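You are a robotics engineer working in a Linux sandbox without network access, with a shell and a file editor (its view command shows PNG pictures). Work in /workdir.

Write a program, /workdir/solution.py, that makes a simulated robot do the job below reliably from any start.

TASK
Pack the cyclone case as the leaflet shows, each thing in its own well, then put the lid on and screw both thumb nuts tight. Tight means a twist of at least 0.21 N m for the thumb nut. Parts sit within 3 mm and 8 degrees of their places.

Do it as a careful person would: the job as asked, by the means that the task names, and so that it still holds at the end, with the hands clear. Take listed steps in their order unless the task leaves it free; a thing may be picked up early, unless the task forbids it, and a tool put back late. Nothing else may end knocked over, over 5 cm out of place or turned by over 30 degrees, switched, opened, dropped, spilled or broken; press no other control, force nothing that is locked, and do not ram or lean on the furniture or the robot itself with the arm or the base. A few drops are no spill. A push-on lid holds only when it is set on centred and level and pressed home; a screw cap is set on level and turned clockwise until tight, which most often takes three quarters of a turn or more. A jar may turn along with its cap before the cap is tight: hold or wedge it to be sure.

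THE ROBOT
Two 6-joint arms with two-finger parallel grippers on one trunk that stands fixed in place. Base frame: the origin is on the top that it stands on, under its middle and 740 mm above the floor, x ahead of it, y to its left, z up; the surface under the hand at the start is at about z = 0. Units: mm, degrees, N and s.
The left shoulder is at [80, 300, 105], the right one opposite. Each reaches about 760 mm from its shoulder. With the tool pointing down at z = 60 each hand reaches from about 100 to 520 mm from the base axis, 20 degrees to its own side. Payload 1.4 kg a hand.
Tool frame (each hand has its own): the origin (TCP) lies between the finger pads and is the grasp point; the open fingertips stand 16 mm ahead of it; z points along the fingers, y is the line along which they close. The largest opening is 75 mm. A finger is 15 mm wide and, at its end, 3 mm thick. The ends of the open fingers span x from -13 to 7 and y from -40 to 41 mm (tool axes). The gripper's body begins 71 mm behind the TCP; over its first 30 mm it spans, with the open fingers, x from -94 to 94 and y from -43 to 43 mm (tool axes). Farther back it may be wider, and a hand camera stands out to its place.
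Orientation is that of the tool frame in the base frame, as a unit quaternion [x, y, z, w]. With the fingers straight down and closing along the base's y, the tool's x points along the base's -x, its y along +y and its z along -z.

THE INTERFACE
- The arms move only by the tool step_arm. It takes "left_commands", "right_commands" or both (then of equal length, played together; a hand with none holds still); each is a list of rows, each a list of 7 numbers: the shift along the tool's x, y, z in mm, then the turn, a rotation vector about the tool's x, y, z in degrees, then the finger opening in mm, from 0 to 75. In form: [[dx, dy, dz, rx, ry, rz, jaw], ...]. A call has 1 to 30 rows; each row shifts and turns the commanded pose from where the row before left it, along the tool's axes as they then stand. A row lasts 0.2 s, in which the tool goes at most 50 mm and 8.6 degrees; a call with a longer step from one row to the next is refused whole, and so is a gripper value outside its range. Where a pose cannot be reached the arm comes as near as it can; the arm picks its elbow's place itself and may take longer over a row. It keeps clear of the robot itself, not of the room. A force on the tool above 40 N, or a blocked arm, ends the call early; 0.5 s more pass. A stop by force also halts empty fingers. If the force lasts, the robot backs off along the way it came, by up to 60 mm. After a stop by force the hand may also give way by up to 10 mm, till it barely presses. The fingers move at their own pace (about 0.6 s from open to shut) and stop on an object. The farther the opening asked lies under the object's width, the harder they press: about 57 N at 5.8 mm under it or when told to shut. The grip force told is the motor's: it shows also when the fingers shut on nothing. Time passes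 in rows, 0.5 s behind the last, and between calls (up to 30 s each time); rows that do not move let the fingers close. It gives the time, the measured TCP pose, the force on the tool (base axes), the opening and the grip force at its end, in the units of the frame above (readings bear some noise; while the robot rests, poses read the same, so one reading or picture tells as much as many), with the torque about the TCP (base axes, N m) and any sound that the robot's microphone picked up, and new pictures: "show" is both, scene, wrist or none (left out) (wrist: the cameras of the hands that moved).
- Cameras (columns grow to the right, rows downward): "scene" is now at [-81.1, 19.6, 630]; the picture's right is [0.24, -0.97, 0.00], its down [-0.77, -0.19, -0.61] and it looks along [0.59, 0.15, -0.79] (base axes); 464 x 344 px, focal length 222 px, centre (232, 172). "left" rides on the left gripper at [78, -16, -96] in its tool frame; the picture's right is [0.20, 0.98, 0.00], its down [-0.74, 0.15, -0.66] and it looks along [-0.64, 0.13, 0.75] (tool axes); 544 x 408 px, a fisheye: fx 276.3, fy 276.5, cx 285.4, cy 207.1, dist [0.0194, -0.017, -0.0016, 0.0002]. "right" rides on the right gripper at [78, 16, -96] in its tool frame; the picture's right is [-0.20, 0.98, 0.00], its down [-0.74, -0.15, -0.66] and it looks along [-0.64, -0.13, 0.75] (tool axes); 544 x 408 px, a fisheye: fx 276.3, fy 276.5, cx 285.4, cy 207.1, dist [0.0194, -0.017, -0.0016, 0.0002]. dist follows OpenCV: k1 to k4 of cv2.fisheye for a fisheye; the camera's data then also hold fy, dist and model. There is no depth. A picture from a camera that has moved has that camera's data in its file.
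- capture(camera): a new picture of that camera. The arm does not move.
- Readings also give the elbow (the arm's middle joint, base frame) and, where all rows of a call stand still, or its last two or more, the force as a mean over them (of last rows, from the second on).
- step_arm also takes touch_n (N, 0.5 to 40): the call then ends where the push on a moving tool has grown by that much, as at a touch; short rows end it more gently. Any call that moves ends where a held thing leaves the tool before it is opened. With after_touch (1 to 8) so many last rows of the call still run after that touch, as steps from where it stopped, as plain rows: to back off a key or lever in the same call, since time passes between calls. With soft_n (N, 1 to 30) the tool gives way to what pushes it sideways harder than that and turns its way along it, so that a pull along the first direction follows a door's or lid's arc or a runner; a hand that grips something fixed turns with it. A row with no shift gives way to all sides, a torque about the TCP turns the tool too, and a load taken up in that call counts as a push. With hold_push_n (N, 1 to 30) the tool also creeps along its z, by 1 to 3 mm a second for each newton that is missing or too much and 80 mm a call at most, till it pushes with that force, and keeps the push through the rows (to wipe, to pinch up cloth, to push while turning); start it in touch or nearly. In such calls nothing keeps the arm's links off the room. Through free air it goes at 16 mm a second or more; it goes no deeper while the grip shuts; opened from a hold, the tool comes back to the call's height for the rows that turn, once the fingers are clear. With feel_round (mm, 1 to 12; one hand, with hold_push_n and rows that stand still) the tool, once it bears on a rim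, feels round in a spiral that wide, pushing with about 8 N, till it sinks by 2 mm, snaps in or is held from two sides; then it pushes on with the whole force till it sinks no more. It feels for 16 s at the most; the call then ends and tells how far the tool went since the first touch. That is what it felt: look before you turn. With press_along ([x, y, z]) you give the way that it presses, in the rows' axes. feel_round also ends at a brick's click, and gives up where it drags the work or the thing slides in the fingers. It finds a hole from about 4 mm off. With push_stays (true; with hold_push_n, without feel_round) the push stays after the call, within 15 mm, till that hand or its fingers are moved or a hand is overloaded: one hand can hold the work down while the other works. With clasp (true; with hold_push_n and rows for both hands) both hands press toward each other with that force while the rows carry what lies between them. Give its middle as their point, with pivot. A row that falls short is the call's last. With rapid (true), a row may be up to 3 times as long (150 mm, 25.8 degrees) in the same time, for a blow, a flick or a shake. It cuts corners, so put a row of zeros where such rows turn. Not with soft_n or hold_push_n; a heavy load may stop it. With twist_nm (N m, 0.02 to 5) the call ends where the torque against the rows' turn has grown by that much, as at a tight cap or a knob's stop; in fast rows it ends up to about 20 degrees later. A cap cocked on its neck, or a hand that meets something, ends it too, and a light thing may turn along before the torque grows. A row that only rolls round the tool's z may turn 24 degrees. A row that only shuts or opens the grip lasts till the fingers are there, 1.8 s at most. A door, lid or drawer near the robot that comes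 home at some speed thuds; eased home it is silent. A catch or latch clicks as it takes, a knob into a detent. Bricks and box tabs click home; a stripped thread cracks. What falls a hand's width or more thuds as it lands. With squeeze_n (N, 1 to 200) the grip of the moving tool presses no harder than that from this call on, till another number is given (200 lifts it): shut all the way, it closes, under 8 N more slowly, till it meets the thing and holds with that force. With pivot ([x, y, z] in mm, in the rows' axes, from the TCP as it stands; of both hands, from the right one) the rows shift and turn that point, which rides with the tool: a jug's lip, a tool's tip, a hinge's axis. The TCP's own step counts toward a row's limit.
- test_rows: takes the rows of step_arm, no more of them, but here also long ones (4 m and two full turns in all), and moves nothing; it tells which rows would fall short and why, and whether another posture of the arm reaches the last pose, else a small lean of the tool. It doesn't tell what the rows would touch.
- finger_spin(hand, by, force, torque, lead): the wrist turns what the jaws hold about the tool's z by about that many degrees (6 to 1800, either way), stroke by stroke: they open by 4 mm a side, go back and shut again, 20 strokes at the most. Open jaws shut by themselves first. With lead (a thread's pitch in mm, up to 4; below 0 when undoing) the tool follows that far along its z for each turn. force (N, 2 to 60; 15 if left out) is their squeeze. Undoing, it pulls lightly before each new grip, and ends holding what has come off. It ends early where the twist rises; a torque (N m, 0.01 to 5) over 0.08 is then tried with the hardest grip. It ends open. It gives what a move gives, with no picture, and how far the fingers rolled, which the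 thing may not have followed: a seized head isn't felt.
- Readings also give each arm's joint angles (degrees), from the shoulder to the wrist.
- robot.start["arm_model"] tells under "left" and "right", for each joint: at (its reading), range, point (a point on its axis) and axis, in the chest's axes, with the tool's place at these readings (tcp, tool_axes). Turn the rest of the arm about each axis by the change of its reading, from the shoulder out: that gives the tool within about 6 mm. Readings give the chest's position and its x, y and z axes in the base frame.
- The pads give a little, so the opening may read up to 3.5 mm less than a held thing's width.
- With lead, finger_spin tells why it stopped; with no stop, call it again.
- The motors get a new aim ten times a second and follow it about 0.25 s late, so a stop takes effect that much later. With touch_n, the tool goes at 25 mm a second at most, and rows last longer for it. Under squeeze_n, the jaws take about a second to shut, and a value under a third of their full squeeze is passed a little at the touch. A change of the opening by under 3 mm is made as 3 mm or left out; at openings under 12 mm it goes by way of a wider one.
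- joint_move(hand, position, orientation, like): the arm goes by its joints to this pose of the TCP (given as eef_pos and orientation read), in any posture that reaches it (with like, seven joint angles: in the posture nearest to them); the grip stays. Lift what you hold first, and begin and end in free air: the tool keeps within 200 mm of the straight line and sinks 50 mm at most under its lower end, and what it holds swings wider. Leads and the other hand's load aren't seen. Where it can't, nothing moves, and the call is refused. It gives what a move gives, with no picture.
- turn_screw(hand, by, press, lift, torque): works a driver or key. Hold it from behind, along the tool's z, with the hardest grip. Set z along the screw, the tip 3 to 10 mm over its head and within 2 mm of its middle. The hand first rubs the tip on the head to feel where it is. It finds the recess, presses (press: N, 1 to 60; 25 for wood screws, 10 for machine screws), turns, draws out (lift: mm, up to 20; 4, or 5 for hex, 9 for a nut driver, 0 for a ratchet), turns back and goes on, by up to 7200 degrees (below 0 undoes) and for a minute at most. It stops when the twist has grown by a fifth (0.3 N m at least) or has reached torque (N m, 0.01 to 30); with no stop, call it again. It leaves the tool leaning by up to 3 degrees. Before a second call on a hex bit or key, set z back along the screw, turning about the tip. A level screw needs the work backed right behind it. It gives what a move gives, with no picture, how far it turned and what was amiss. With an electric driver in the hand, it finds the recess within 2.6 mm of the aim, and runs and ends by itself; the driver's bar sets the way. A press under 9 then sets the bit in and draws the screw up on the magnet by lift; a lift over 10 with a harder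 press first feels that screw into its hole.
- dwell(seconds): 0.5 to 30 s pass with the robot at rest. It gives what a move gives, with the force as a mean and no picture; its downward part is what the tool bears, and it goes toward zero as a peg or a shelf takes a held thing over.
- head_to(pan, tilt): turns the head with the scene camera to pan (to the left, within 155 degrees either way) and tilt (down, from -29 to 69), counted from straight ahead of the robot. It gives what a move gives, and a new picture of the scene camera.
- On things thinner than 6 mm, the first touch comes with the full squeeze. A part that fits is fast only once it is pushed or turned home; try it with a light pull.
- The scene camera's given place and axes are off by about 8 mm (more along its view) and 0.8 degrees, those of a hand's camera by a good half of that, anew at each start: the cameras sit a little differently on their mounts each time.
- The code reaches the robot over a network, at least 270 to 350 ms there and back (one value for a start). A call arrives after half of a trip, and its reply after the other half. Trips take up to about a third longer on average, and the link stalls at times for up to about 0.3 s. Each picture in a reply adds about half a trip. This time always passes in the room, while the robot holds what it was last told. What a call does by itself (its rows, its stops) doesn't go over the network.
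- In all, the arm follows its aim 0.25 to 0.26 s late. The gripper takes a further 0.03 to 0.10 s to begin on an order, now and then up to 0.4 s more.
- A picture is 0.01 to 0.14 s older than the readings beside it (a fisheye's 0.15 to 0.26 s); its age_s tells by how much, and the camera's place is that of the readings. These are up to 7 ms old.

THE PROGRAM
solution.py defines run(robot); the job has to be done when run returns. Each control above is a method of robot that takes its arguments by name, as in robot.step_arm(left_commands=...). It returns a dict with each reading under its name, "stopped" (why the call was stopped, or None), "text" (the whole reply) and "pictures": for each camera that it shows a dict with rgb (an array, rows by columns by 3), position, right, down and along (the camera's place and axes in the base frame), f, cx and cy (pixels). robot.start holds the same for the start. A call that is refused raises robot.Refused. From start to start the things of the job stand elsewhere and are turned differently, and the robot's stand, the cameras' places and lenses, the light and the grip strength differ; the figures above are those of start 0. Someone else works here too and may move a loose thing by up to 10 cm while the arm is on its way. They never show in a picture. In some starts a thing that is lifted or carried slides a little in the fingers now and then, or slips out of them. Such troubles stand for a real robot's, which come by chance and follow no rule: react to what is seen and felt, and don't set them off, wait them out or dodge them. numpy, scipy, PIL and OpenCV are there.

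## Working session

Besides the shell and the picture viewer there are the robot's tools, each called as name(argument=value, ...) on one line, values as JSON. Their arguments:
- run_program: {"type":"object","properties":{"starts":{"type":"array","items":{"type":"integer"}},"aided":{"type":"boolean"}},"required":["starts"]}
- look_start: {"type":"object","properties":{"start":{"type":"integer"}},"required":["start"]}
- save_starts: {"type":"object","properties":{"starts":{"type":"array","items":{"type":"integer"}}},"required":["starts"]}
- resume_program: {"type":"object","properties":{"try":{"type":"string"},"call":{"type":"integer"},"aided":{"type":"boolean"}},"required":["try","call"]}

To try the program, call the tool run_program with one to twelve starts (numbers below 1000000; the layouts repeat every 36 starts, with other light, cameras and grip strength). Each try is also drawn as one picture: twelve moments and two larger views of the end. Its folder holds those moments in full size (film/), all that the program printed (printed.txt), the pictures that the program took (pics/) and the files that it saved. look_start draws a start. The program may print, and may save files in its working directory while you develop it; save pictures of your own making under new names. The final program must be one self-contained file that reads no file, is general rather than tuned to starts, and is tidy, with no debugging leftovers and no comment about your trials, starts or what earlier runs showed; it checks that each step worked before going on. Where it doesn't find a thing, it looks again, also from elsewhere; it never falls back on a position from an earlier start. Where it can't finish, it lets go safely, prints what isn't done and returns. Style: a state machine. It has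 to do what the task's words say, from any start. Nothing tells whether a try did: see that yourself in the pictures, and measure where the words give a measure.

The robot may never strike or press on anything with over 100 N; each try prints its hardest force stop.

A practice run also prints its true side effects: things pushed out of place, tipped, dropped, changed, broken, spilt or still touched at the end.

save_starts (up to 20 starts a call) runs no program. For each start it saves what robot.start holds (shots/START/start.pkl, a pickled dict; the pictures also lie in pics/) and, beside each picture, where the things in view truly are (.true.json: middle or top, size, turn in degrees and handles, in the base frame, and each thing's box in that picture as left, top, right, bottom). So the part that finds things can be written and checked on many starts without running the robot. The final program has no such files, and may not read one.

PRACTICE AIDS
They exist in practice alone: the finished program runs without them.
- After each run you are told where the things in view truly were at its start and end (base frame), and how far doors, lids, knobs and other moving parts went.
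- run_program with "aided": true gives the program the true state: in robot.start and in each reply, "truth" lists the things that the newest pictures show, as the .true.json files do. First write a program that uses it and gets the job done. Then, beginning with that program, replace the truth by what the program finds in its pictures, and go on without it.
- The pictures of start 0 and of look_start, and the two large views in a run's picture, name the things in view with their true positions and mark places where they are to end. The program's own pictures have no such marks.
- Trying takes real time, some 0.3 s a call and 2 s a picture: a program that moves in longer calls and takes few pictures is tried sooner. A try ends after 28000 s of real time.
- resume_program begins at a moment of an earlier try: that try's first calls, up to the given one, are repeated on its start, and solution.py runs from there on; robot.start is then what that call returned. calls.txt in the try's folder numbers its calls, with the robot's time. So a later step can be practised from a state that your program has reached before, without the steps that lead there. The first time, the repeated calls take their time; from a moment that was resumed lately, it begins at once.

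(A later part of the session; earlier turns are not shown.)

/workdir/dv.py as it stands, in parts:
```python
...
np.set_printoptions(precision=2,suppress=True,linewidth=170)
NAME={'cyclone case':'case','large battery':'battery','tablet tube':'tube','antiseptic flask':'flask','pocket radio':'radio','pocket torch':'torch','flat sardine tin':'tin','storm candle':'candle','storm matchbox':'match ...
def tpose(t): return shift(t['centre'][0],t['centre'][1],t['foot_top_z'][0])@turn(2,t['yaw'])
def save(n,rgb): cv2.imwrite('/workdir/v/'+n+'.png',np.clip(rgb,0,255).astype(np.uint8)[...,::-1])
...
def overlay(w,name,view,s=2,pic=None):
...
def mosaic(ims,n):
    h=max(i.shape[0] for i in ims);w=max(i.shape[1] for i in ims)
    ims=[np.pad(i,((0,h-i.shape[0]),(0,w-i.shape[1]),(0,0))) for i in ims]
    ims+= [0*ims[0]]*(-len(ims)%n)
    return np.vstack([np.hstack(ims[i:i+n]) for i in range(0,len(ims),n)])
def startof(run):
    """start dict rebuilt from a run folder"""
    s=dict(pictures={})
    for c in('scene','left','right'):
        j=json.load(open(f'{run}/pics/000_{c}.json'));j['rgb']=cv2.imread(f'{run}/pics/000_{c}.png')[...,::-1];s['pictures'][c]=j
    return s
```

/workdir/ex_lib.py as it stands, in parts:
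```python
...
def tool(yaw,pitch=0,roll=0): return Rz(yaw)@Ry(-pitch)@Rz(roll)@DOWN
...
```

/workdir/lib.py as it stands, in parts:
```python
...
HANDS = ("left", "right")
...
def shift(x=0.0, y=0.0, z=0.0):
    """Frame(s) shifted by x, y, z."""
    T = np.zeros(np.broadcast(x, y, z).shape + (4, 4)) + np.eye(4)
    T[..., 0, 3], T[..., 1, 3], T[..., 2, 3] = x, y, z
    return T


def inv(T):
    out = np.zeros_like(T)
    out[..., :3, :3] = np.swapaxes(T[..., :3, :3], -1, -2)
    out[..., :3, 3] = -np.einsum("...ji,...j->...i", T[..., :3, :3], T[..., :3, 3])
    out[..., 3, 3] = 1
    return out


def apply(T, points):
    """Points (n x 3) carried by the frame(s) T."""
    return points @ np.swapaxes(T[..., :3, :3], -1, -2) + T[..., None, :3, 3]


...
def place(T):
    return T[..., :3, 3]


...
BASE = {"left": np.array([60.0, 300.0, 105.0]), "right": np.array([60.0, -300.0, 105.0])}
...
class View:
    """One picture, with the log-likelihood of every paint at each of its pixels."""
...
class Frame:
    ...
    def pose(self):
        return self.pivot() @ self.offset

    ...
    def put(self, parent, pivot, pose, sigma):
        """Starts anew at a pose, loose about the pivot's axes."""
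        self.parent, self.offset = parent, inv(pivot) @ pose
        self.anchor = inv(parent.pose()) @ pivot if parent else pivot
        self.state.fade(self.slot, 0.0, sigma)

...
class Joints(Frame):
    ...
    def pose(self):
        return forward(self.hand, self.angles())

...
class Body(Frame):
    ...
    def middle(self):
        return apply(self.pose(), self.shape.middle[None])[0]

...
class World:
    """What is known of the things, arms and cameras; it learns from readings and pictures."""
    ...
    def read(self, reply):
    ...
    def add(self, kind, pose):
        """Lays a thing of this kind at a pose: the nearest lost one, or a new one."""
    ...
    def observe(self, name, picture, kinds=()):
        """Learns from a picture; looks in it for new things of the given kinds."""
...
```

```bash
cd /workdir; cat >> dv.py <<'E'
def lay_truth(w,things,sig=0.3):
    for t in things:
        if t['name'] in NAME and t['tilt']<2:
            b=w.add(NAME[t['name']],tpose(t));b.put(None,shift(*b.middle()),b.pose(),np.array([.02,.02,.3,sig,sig,.02]));b.true=t
            if b.kind=='case':
                l=w.add('leaflet',tpose(t)@shift(y=268))
def logs(run):
    L=[e for e in pickle.load(open(run+'/log.pkl','rb'))]
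    th={}
    for e in L:
        for t in e['r'].get('truth',[]): th[t['name'],tuple(np.round(np.array(t['centre'])/8))]=t
    s=dict(L[0]['r']);s['pictures']=startof(run)['pictures']
    return s,[e['r'] for e in L if e['r']['pictures']],list(th.values())
E
cat > t.py <<'E'
from dv import *
World.review=lambda *a:None
s,R,th=logs('runs/007_start3')
w=World(s);lay_truth(w,th);ims=[]
for h in HANDS: View(w.lens[h],s['pictures'][h]);print(w.lens[h].white)
for r in R:
    w.read(r)
    for c,p in r['pictures'].items():
        t0=time.time();v=w.observe(c,p)
        print(c,'%.2f'%(time.time()-t0),w.state.x[:12].reshape(2,6)[int(c=='right')],w.state.x[w.camera[c].slot])
        ims.append(overlay(w,c,v,1))
save('m',mosaic(ims[:12],3))
E
python t.py
```

```text
[102.96 110.01  93.59]
[88.37 96.55 85.52]
left 0.23 [-9.22 -5.02 -3.54 -1.54 -9.67  1.11] [ 0.12 -0.56 -0.62 -1.09 -0.38  2.08]
left 0.20 [ -8.41  -6.1   -4.41  -3.42 -11.11   0.7 ] [-0.59  0.51 -0.42 -3.77 -2.71  2.89]
left 0.12 [ -9.96 -11.81  -2.88   2.2   -7.71   6.92] [-0.62  0.19 -0.21 -2.97 -2.96  3.02]
left 0.07 [-10.24 -11.72  -3.47   2.58  -7.01   7.33] [-0.67  0.28 -0.27 -3.2  -3.13  3.22]
left 0.07 [ -9.04 -11.75  -2.4    1.66  -8.65   8.8 ] [-0.66  0.27 -0.25 -3.16 -3.13  3.23]
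left 0.10 [ -9.68 -12.11  -1.82   1.58  -7.71   7.41] [-0.62  0.29 -0.27 -3.2  -3.05  3.29]
left 0.08 [ -9.81 -12.21  -1.59   1.35  -7.61   7.16] [-0.59  0.3  -0.28 -3.24 -2.98  3.29]
left 0.09 [ -9.91 -12.3   -1.49   1.29  -7.53   6.97] [-0.58  0.29 -0.27 -3.21 -2.97  3.32]
scene 0.06 [-10.01 -12.39  -1.31   1.18  -7.45   6.89] [-0.46  0.11  0.45 -0.68  3.42 -7.06]
left 0.09 [-10.04 -12.34  -1.42   1.25  -7.41   6.86] [-0.58  0.28 -0.28 -3.19 -2.95  3.32]
left 0.10 [-10.19 -12.7   -0.79   0.89  -7.19   6.88] [-0.58  0.31 -0.3  -3.29 -2.96  3.34]
left 0.05 [-10.07 -12.31  -1.44   1.33  -7.11   6.95] [-0.57  0.32 -0.3  -3.31 -2.96  3.37]
left 0.06 [-10.19 -12.18  -1.43   1.43  -7.12   7.35] [-0.57  0.33 -0.3  -3.34 -2.96  3.38]
left 0.05 [-10.07 -12.08  -1.62   1.57  -7.22   7.48] [-0.56  0.34 -0.3  -3.34 -2.96  3.4 ]
```

View /workdir/v/m.png

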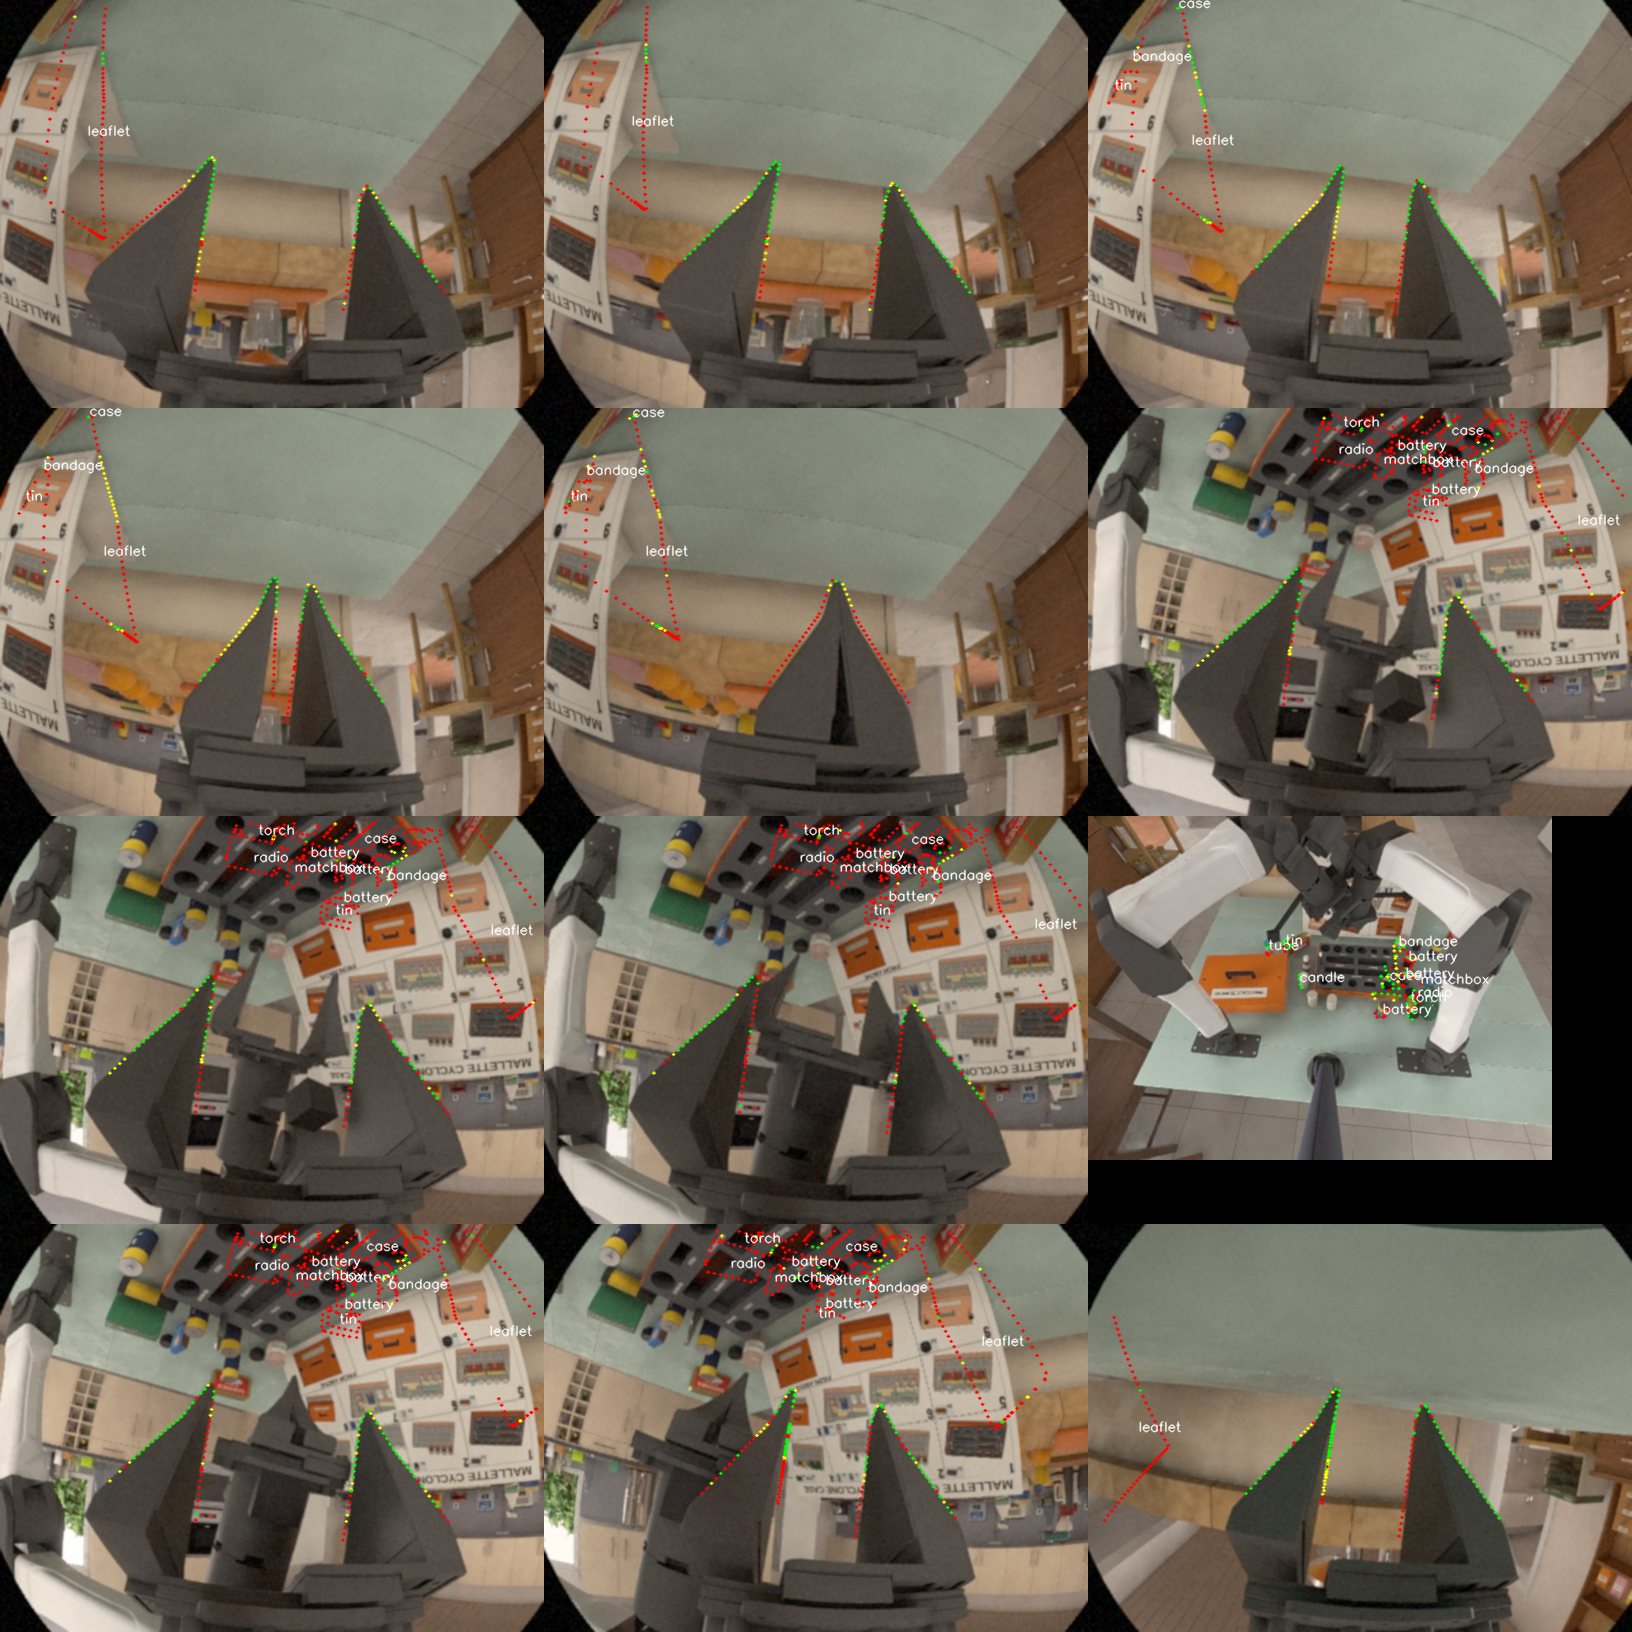

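```bash
cd /workdir; cat > t.py <<'E'
from dv import *
import sys
World.review=lambda *a:None
s,R,th=logs(sys.argv[1])
w=World(s);lay_truth(w,th);ims=[]
for h in HANDS: View(w.lens[h],s['pictures'][h]);print(w.lens[h].white)
for r in R:
    w.read(r)
    for c,p in r['pictures'].items():
        t0=time.time();v=w.observe(c,p)
        print(c,'%.2f'%(time.time()-t0),w.state.x[:12].reshape(2,6)[int(c=='right')],w.state.x[w.camera[c].slot],w.state.x[w.tool.get(c,w.camera[c]).slot])
        ims.append(overlay(w,c,v,1))
save('m',mosaic(ims[:12],3))
E
python t.py runs/006_start9
```

```text
[102.23 114.95 107.96]
[104.04 117.9  112.53]
right 0.26 [ 0.86 -1.02  0.67 -1.21 -0.41  3.13] [ 0.44 -0.21  0.57 -0.28 -3.74  2.67] [-0.08 -0.14  0.13  0.37 -0.09  0.13]
right 0.10 [ 0.53 -1.81  1.64 -2.11  0.65  2.21] [-0.55 -1.22  0.38  2.18 -6.21  3.  ] [-0.19 -0.43 -0.    1.07  0.03 -0.16]
right 0.14 [ 0.91 -1.66  1.47 -2.08  0.43  2.73] [-0.63 -1.29  0.35  2.31 -6.32  2.99] [ 0.41 -0.52  0.27  1.33  3.93  0.56]
right 0.14 [ 0.81 -1.36  1.39 -2.01  0.5   2.5 ] [-0.63 -1.33  0.35  2.39 -6.3   2.91] [ 0.01 -0.19  0.02  1.75 -0.49  2.53]
right 0.13 [ 0.84 -1.29  1.43 -2.09  0.39  2.54] [-0.62 -1.32  0.33  2.35 -6.27  2.87] [ 0.05 -0.31  0.01  0.72  0.35  2.99]
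right 0.14 [ 0.92 -1.27  1.37 -2.08  0.42  2.58] [-0.63 -1.34  0.34  2.41 -6.26  2.84] [-0.13 -0.39 -0.02  2.51  2.43  1.05]
right 0.13 [ 0.95 -1.27  1.39 -2.12  0.37  2.64] [-0.62 -1.37  0.35  2.5  -6.25  2.87] [-0.05 -0.52  0.28  1.62  2.25  1.49]
right 0.11 [ 0.93 -1.4   1.57 -2.23  0.33  2.54] [-0.59 -1.37  0.34  2.49 -6.19  2.84] [-0.49 -0.58 -0.19  0.83 -1.64  0.59]
right 0.13 [ 1.05 -1.29  1.45 -2.19  0.28  2.69] [-0.59 -1.43  0.37  2.64 -6.21  2.87] [ 0.17  0.    0.32 -0.46  2.8   1.49]
right 0.13 [ 1.08 -1.26  1.42 -2.18  0.28  2.63] [-0.58 -1.49  0.4   2.82 -6.19  2.89] [0.16 0.1  0.08 0.27 3.04 1.08]
right 0.09 [ 1.09 -1.49  1.63 -2.26  0.19  2.61] [-0.58 -1.46  0.39  2.72 -6.19  2.88] [-0.54 -0.65 -0.21 -0.23 -2.39 -2.17]
right 0.08 [ 1.12 -1.33  1.56 -2.16  0.09  2.77] [-0.55 -1.4   0.36  2.57 -6.16  2.87] [-0.22  0.71  0.13 -0.1   1.65  3.22]
right 0.13 [ 1.24 -1.31  1.59 -2.25  0.01  2.88] [-0.55 -1.41  0.37  2.6  -6.16  2.88] [-0.09 -0.35  0.04  1.9   3.59  1.68]
right 0.12 [ 1.23 -1.41  1.76 -2.35 -0.01  2.84] [-0.55 -1.39  0.38  2.58 -6.16  2.86] [-0.55 -0.45 -0.2  -0.3  -0.51  1.6 ]
left 0.24 [-2.4  -2.18  1.65 -2.69  0.03 -1.84] [ 0.34 -0.12  0.35 -0.45 -3.74  6.14] [ 0.18 -0.29 -0.09  0.68  0.2   0.49]
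left 0.13 [-2.68 -2.22  1.05 -1.72  0.34 -2.15] [ 0.25 -0.6   0.07  0.19 -4.34  7.87] [ 0.06 -0.33  0.02  1.77  0.19 -2.05]
left 0.13 [-2.7  -2.06  0.83 -1.63  0.39 -2.52] [ 0.38 -0.9   0.2   0.91 -4.13  7.63] [-0.    0.02 -0.11  1.34 -1.01 -1.75]
left 0.13 [-2.5  -2.02  0.86 -1.62  0.41 -2.69] [ 0.46 -1.21  0.33  1.63 -4.01  7.44] [ 0.13 -0.03 -0.23  0.77  1.37 -0.35]
left 0.12 [-2.13 -2.64  1.56 -1.94  0.31 -2.67] [ 0.45 -1.27  0.38  1.78 -4.04  7.39] [-0.43 -0.48 -0.08  4.84 -1.76 -1.35]
left 0.11 [-2.2  -2.33  0.93 -1.42  0.23 -2.74] [ 0.39 -1.27  0.39  1.77 -4.17  7.43] [-0.5   0.19  0.08  1.46 -2.33 -3.03]
left 0.14 [-2.14 -2.52  1.26 -1.64  0.24 -2.82] [ 0.35 -1.34  0.44  1.97 -4.24  7.43] [-0.29 -0.42 -0.2   2.95  1.05  1.13]
left 0.11 [-1.97 -2.58  1.49 -1.81  0.13 -2.71] [ 0.33 -1.37  0.47  2.04 -4.3   7.44] [-0.4  -0.18  0.16  4.14 -0.64  3.45]
left 0.10 [-1.91 -2.37  1.21 -1.71  0.   -2.64] [ 0.33 -1.34  0.46  1.95 -4.29  7.36] [-0.55  0.46  0.22  1.26 -4.8  -1.3 ]
left 0.10 [-1.84 -2.43  1.31 -1.81 -0.01 -2.61] [ 0.31 -1.36  0.49  2.02 -4.35  7.38] [-0.44  0.04  0.07  2.48  0.63  1.02]
left 0.11 [-1.87 -2.36  1.22 -1.78  0.03 -2.66] [ 0.32 -1.41  0.52  2.14 -4.36  7.4 ] [-0.14 -0.12  0.33  0.61 -2.35  0.  ]
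left 0.14 [-1.89 -2.52  1.44 -1.9   0.08 -2.71] [ 0.31 -1.44  0.54  2.21 -4.39  7.4 ] [-0.45 -0.5   0.13  3.65 -0.24 -0.02]
left 0.13 [-1.86 -2.61  1.56 -1.95  0.06 -2.74] [ 0.3  -1.5   0.57  2.35 -4.4   7.36] [-0.3  -0.61  0.13  3.72 -1.93 -1.05]
left 0.12 [-1.88 -2.47  1.41 -1.88  0.1  -2.77] [ 0.28 -1.5   0.57  2.33 -4.43  7.32] [-0.72 -0.15  0.26 -0.14 -3.24  1.59]
```

View /workdir/v/m.png

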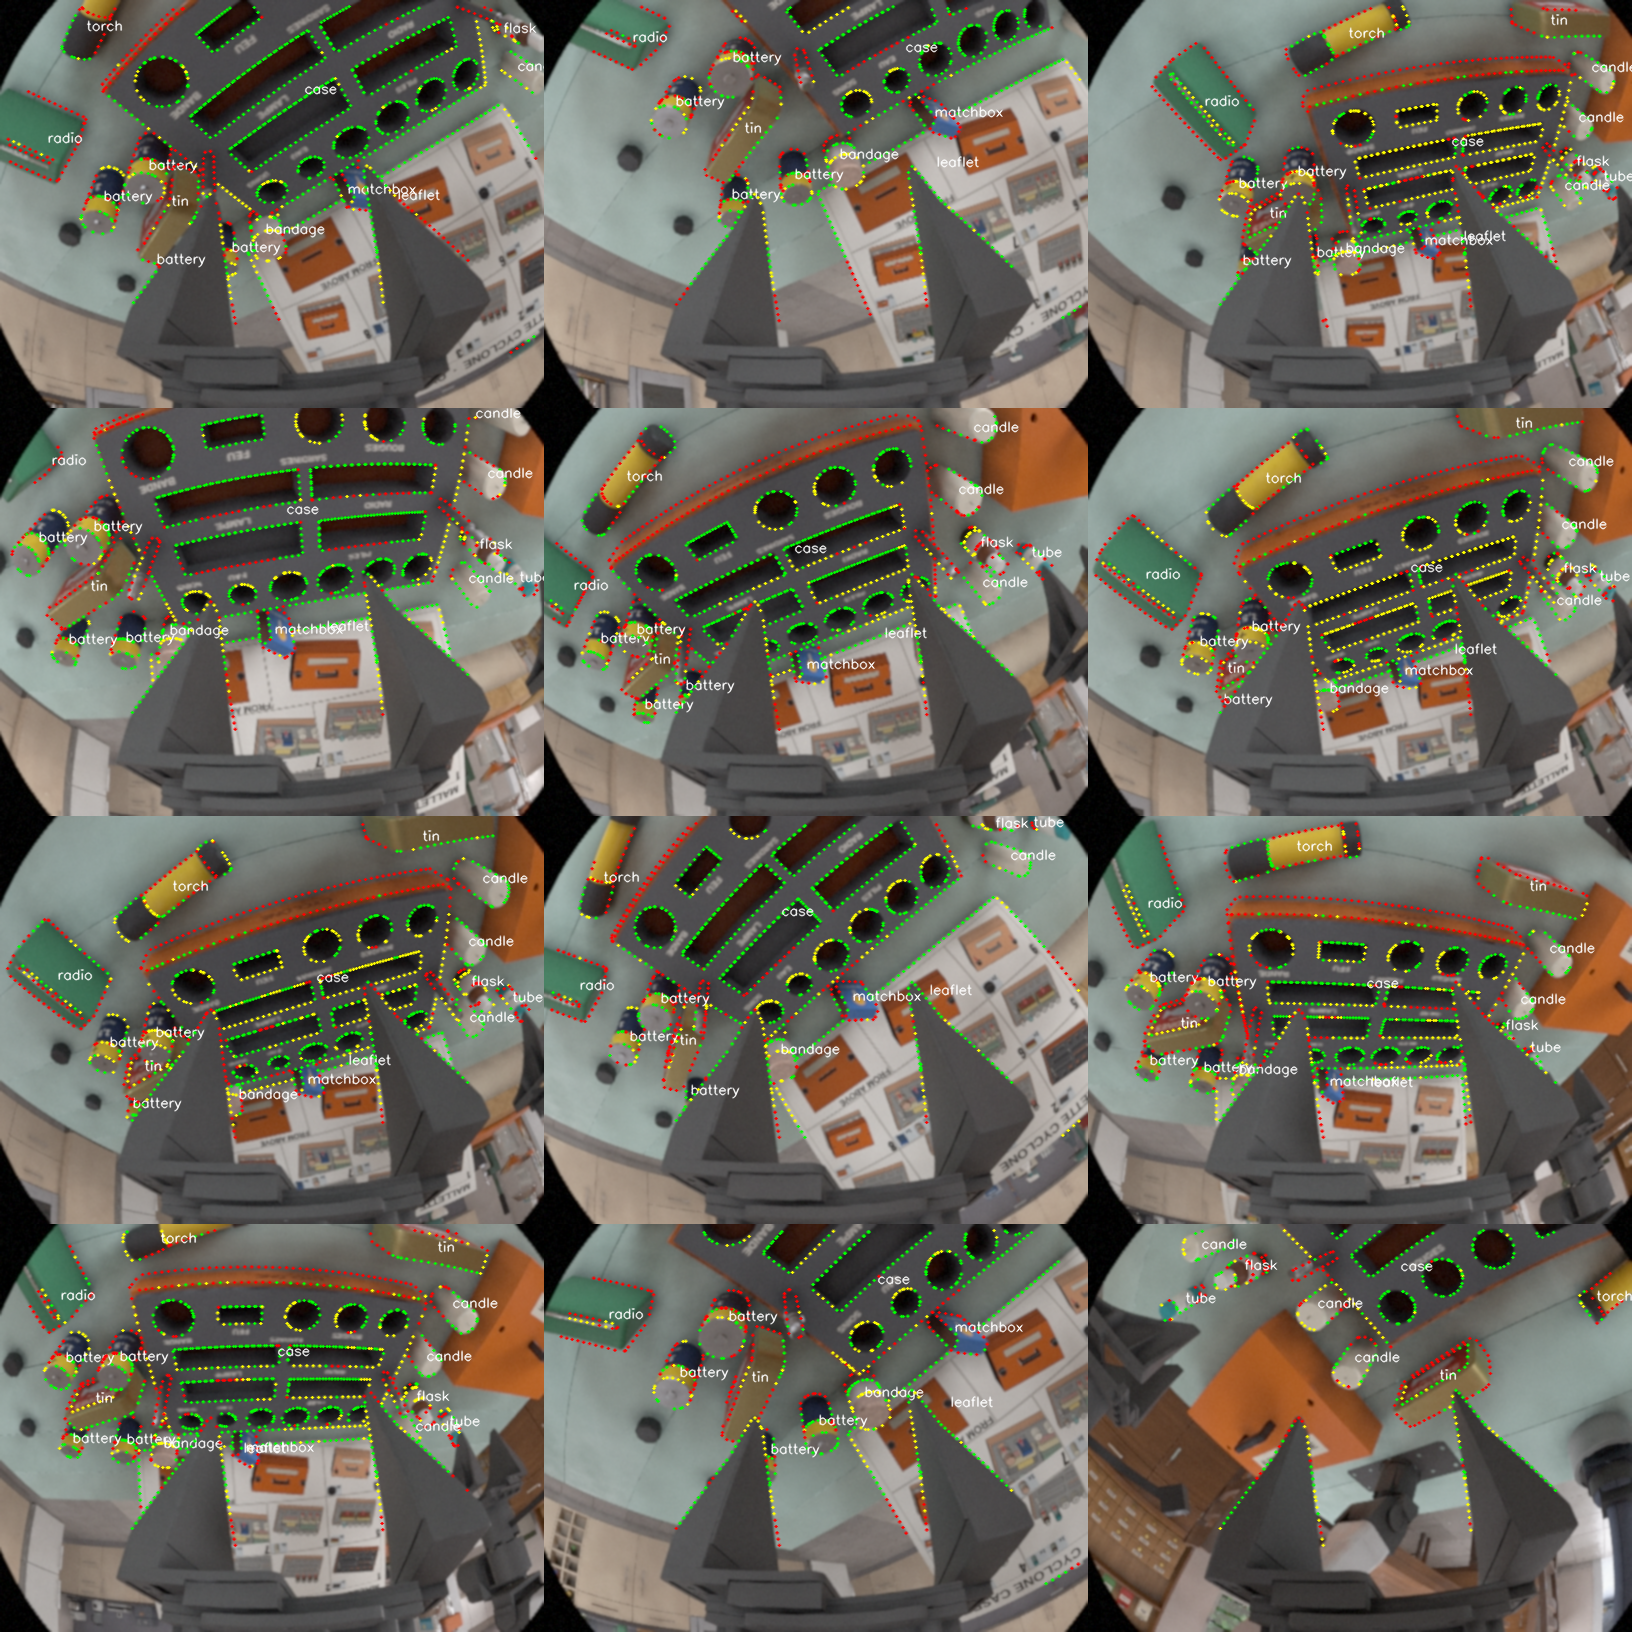

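```bash
cd /workdir; cat > t.py <<'E'
from dv import *
im=np.full((800,1400,3),255,np.uint8)
P=lambda x,y:(int(750+x),int(300-y))
col=dict(battery=(255,200,0),tube=(0,200,200),flask=(130,60,0),radio=(0,160,0),torch=(255,120,0),tin=(220,0,0),candle=(150,150,150),matchbox=(0,0,255),bandage=(255,120,200),lid=(0,0,0))
for n in sorted(os.listdir('shots')):
    if not os.path.exists(f'shots/{n}/start.pkl'): continue
    th=sum((json.load(open(f'shots/{n}/pics/000_{c}.true.json'))['things'] for c in('scene','left','right')),[])
    C=[tpose(t) for t in th if t['name']=='cyclone case'][0]
    for t in th:
        k=NAME.get(t['name'])
        if k in col:
            p=place(inv(C)@tpose(t));cv2.circle(im,P(*p[:2]),10 if k=='lid' else 4,col[k],-1)
    for h in HANDS:
        p=apply(inv(C),BASE[h][None])[0];cv2.circle(im,P(*p[:2]),20,(255,0,255) if h=='left' else (0,255,0),1)
cv2.rectangle(im,P(-140,100),P(140,-100),(0,0,0));cv2.line(im,P(-210,171),P(210,171),(0,0,0))
for x in range(-700,700,100): cv2.putText(im,str(x),P(x,280),0,.4,(0,0,0))
for y in range(-400,300,100): cv2.putText(im,str(y),P(-740,y),0,.4,(0,0,0))
save('m',im)
E
python t.py
```

```text
(no output)
```

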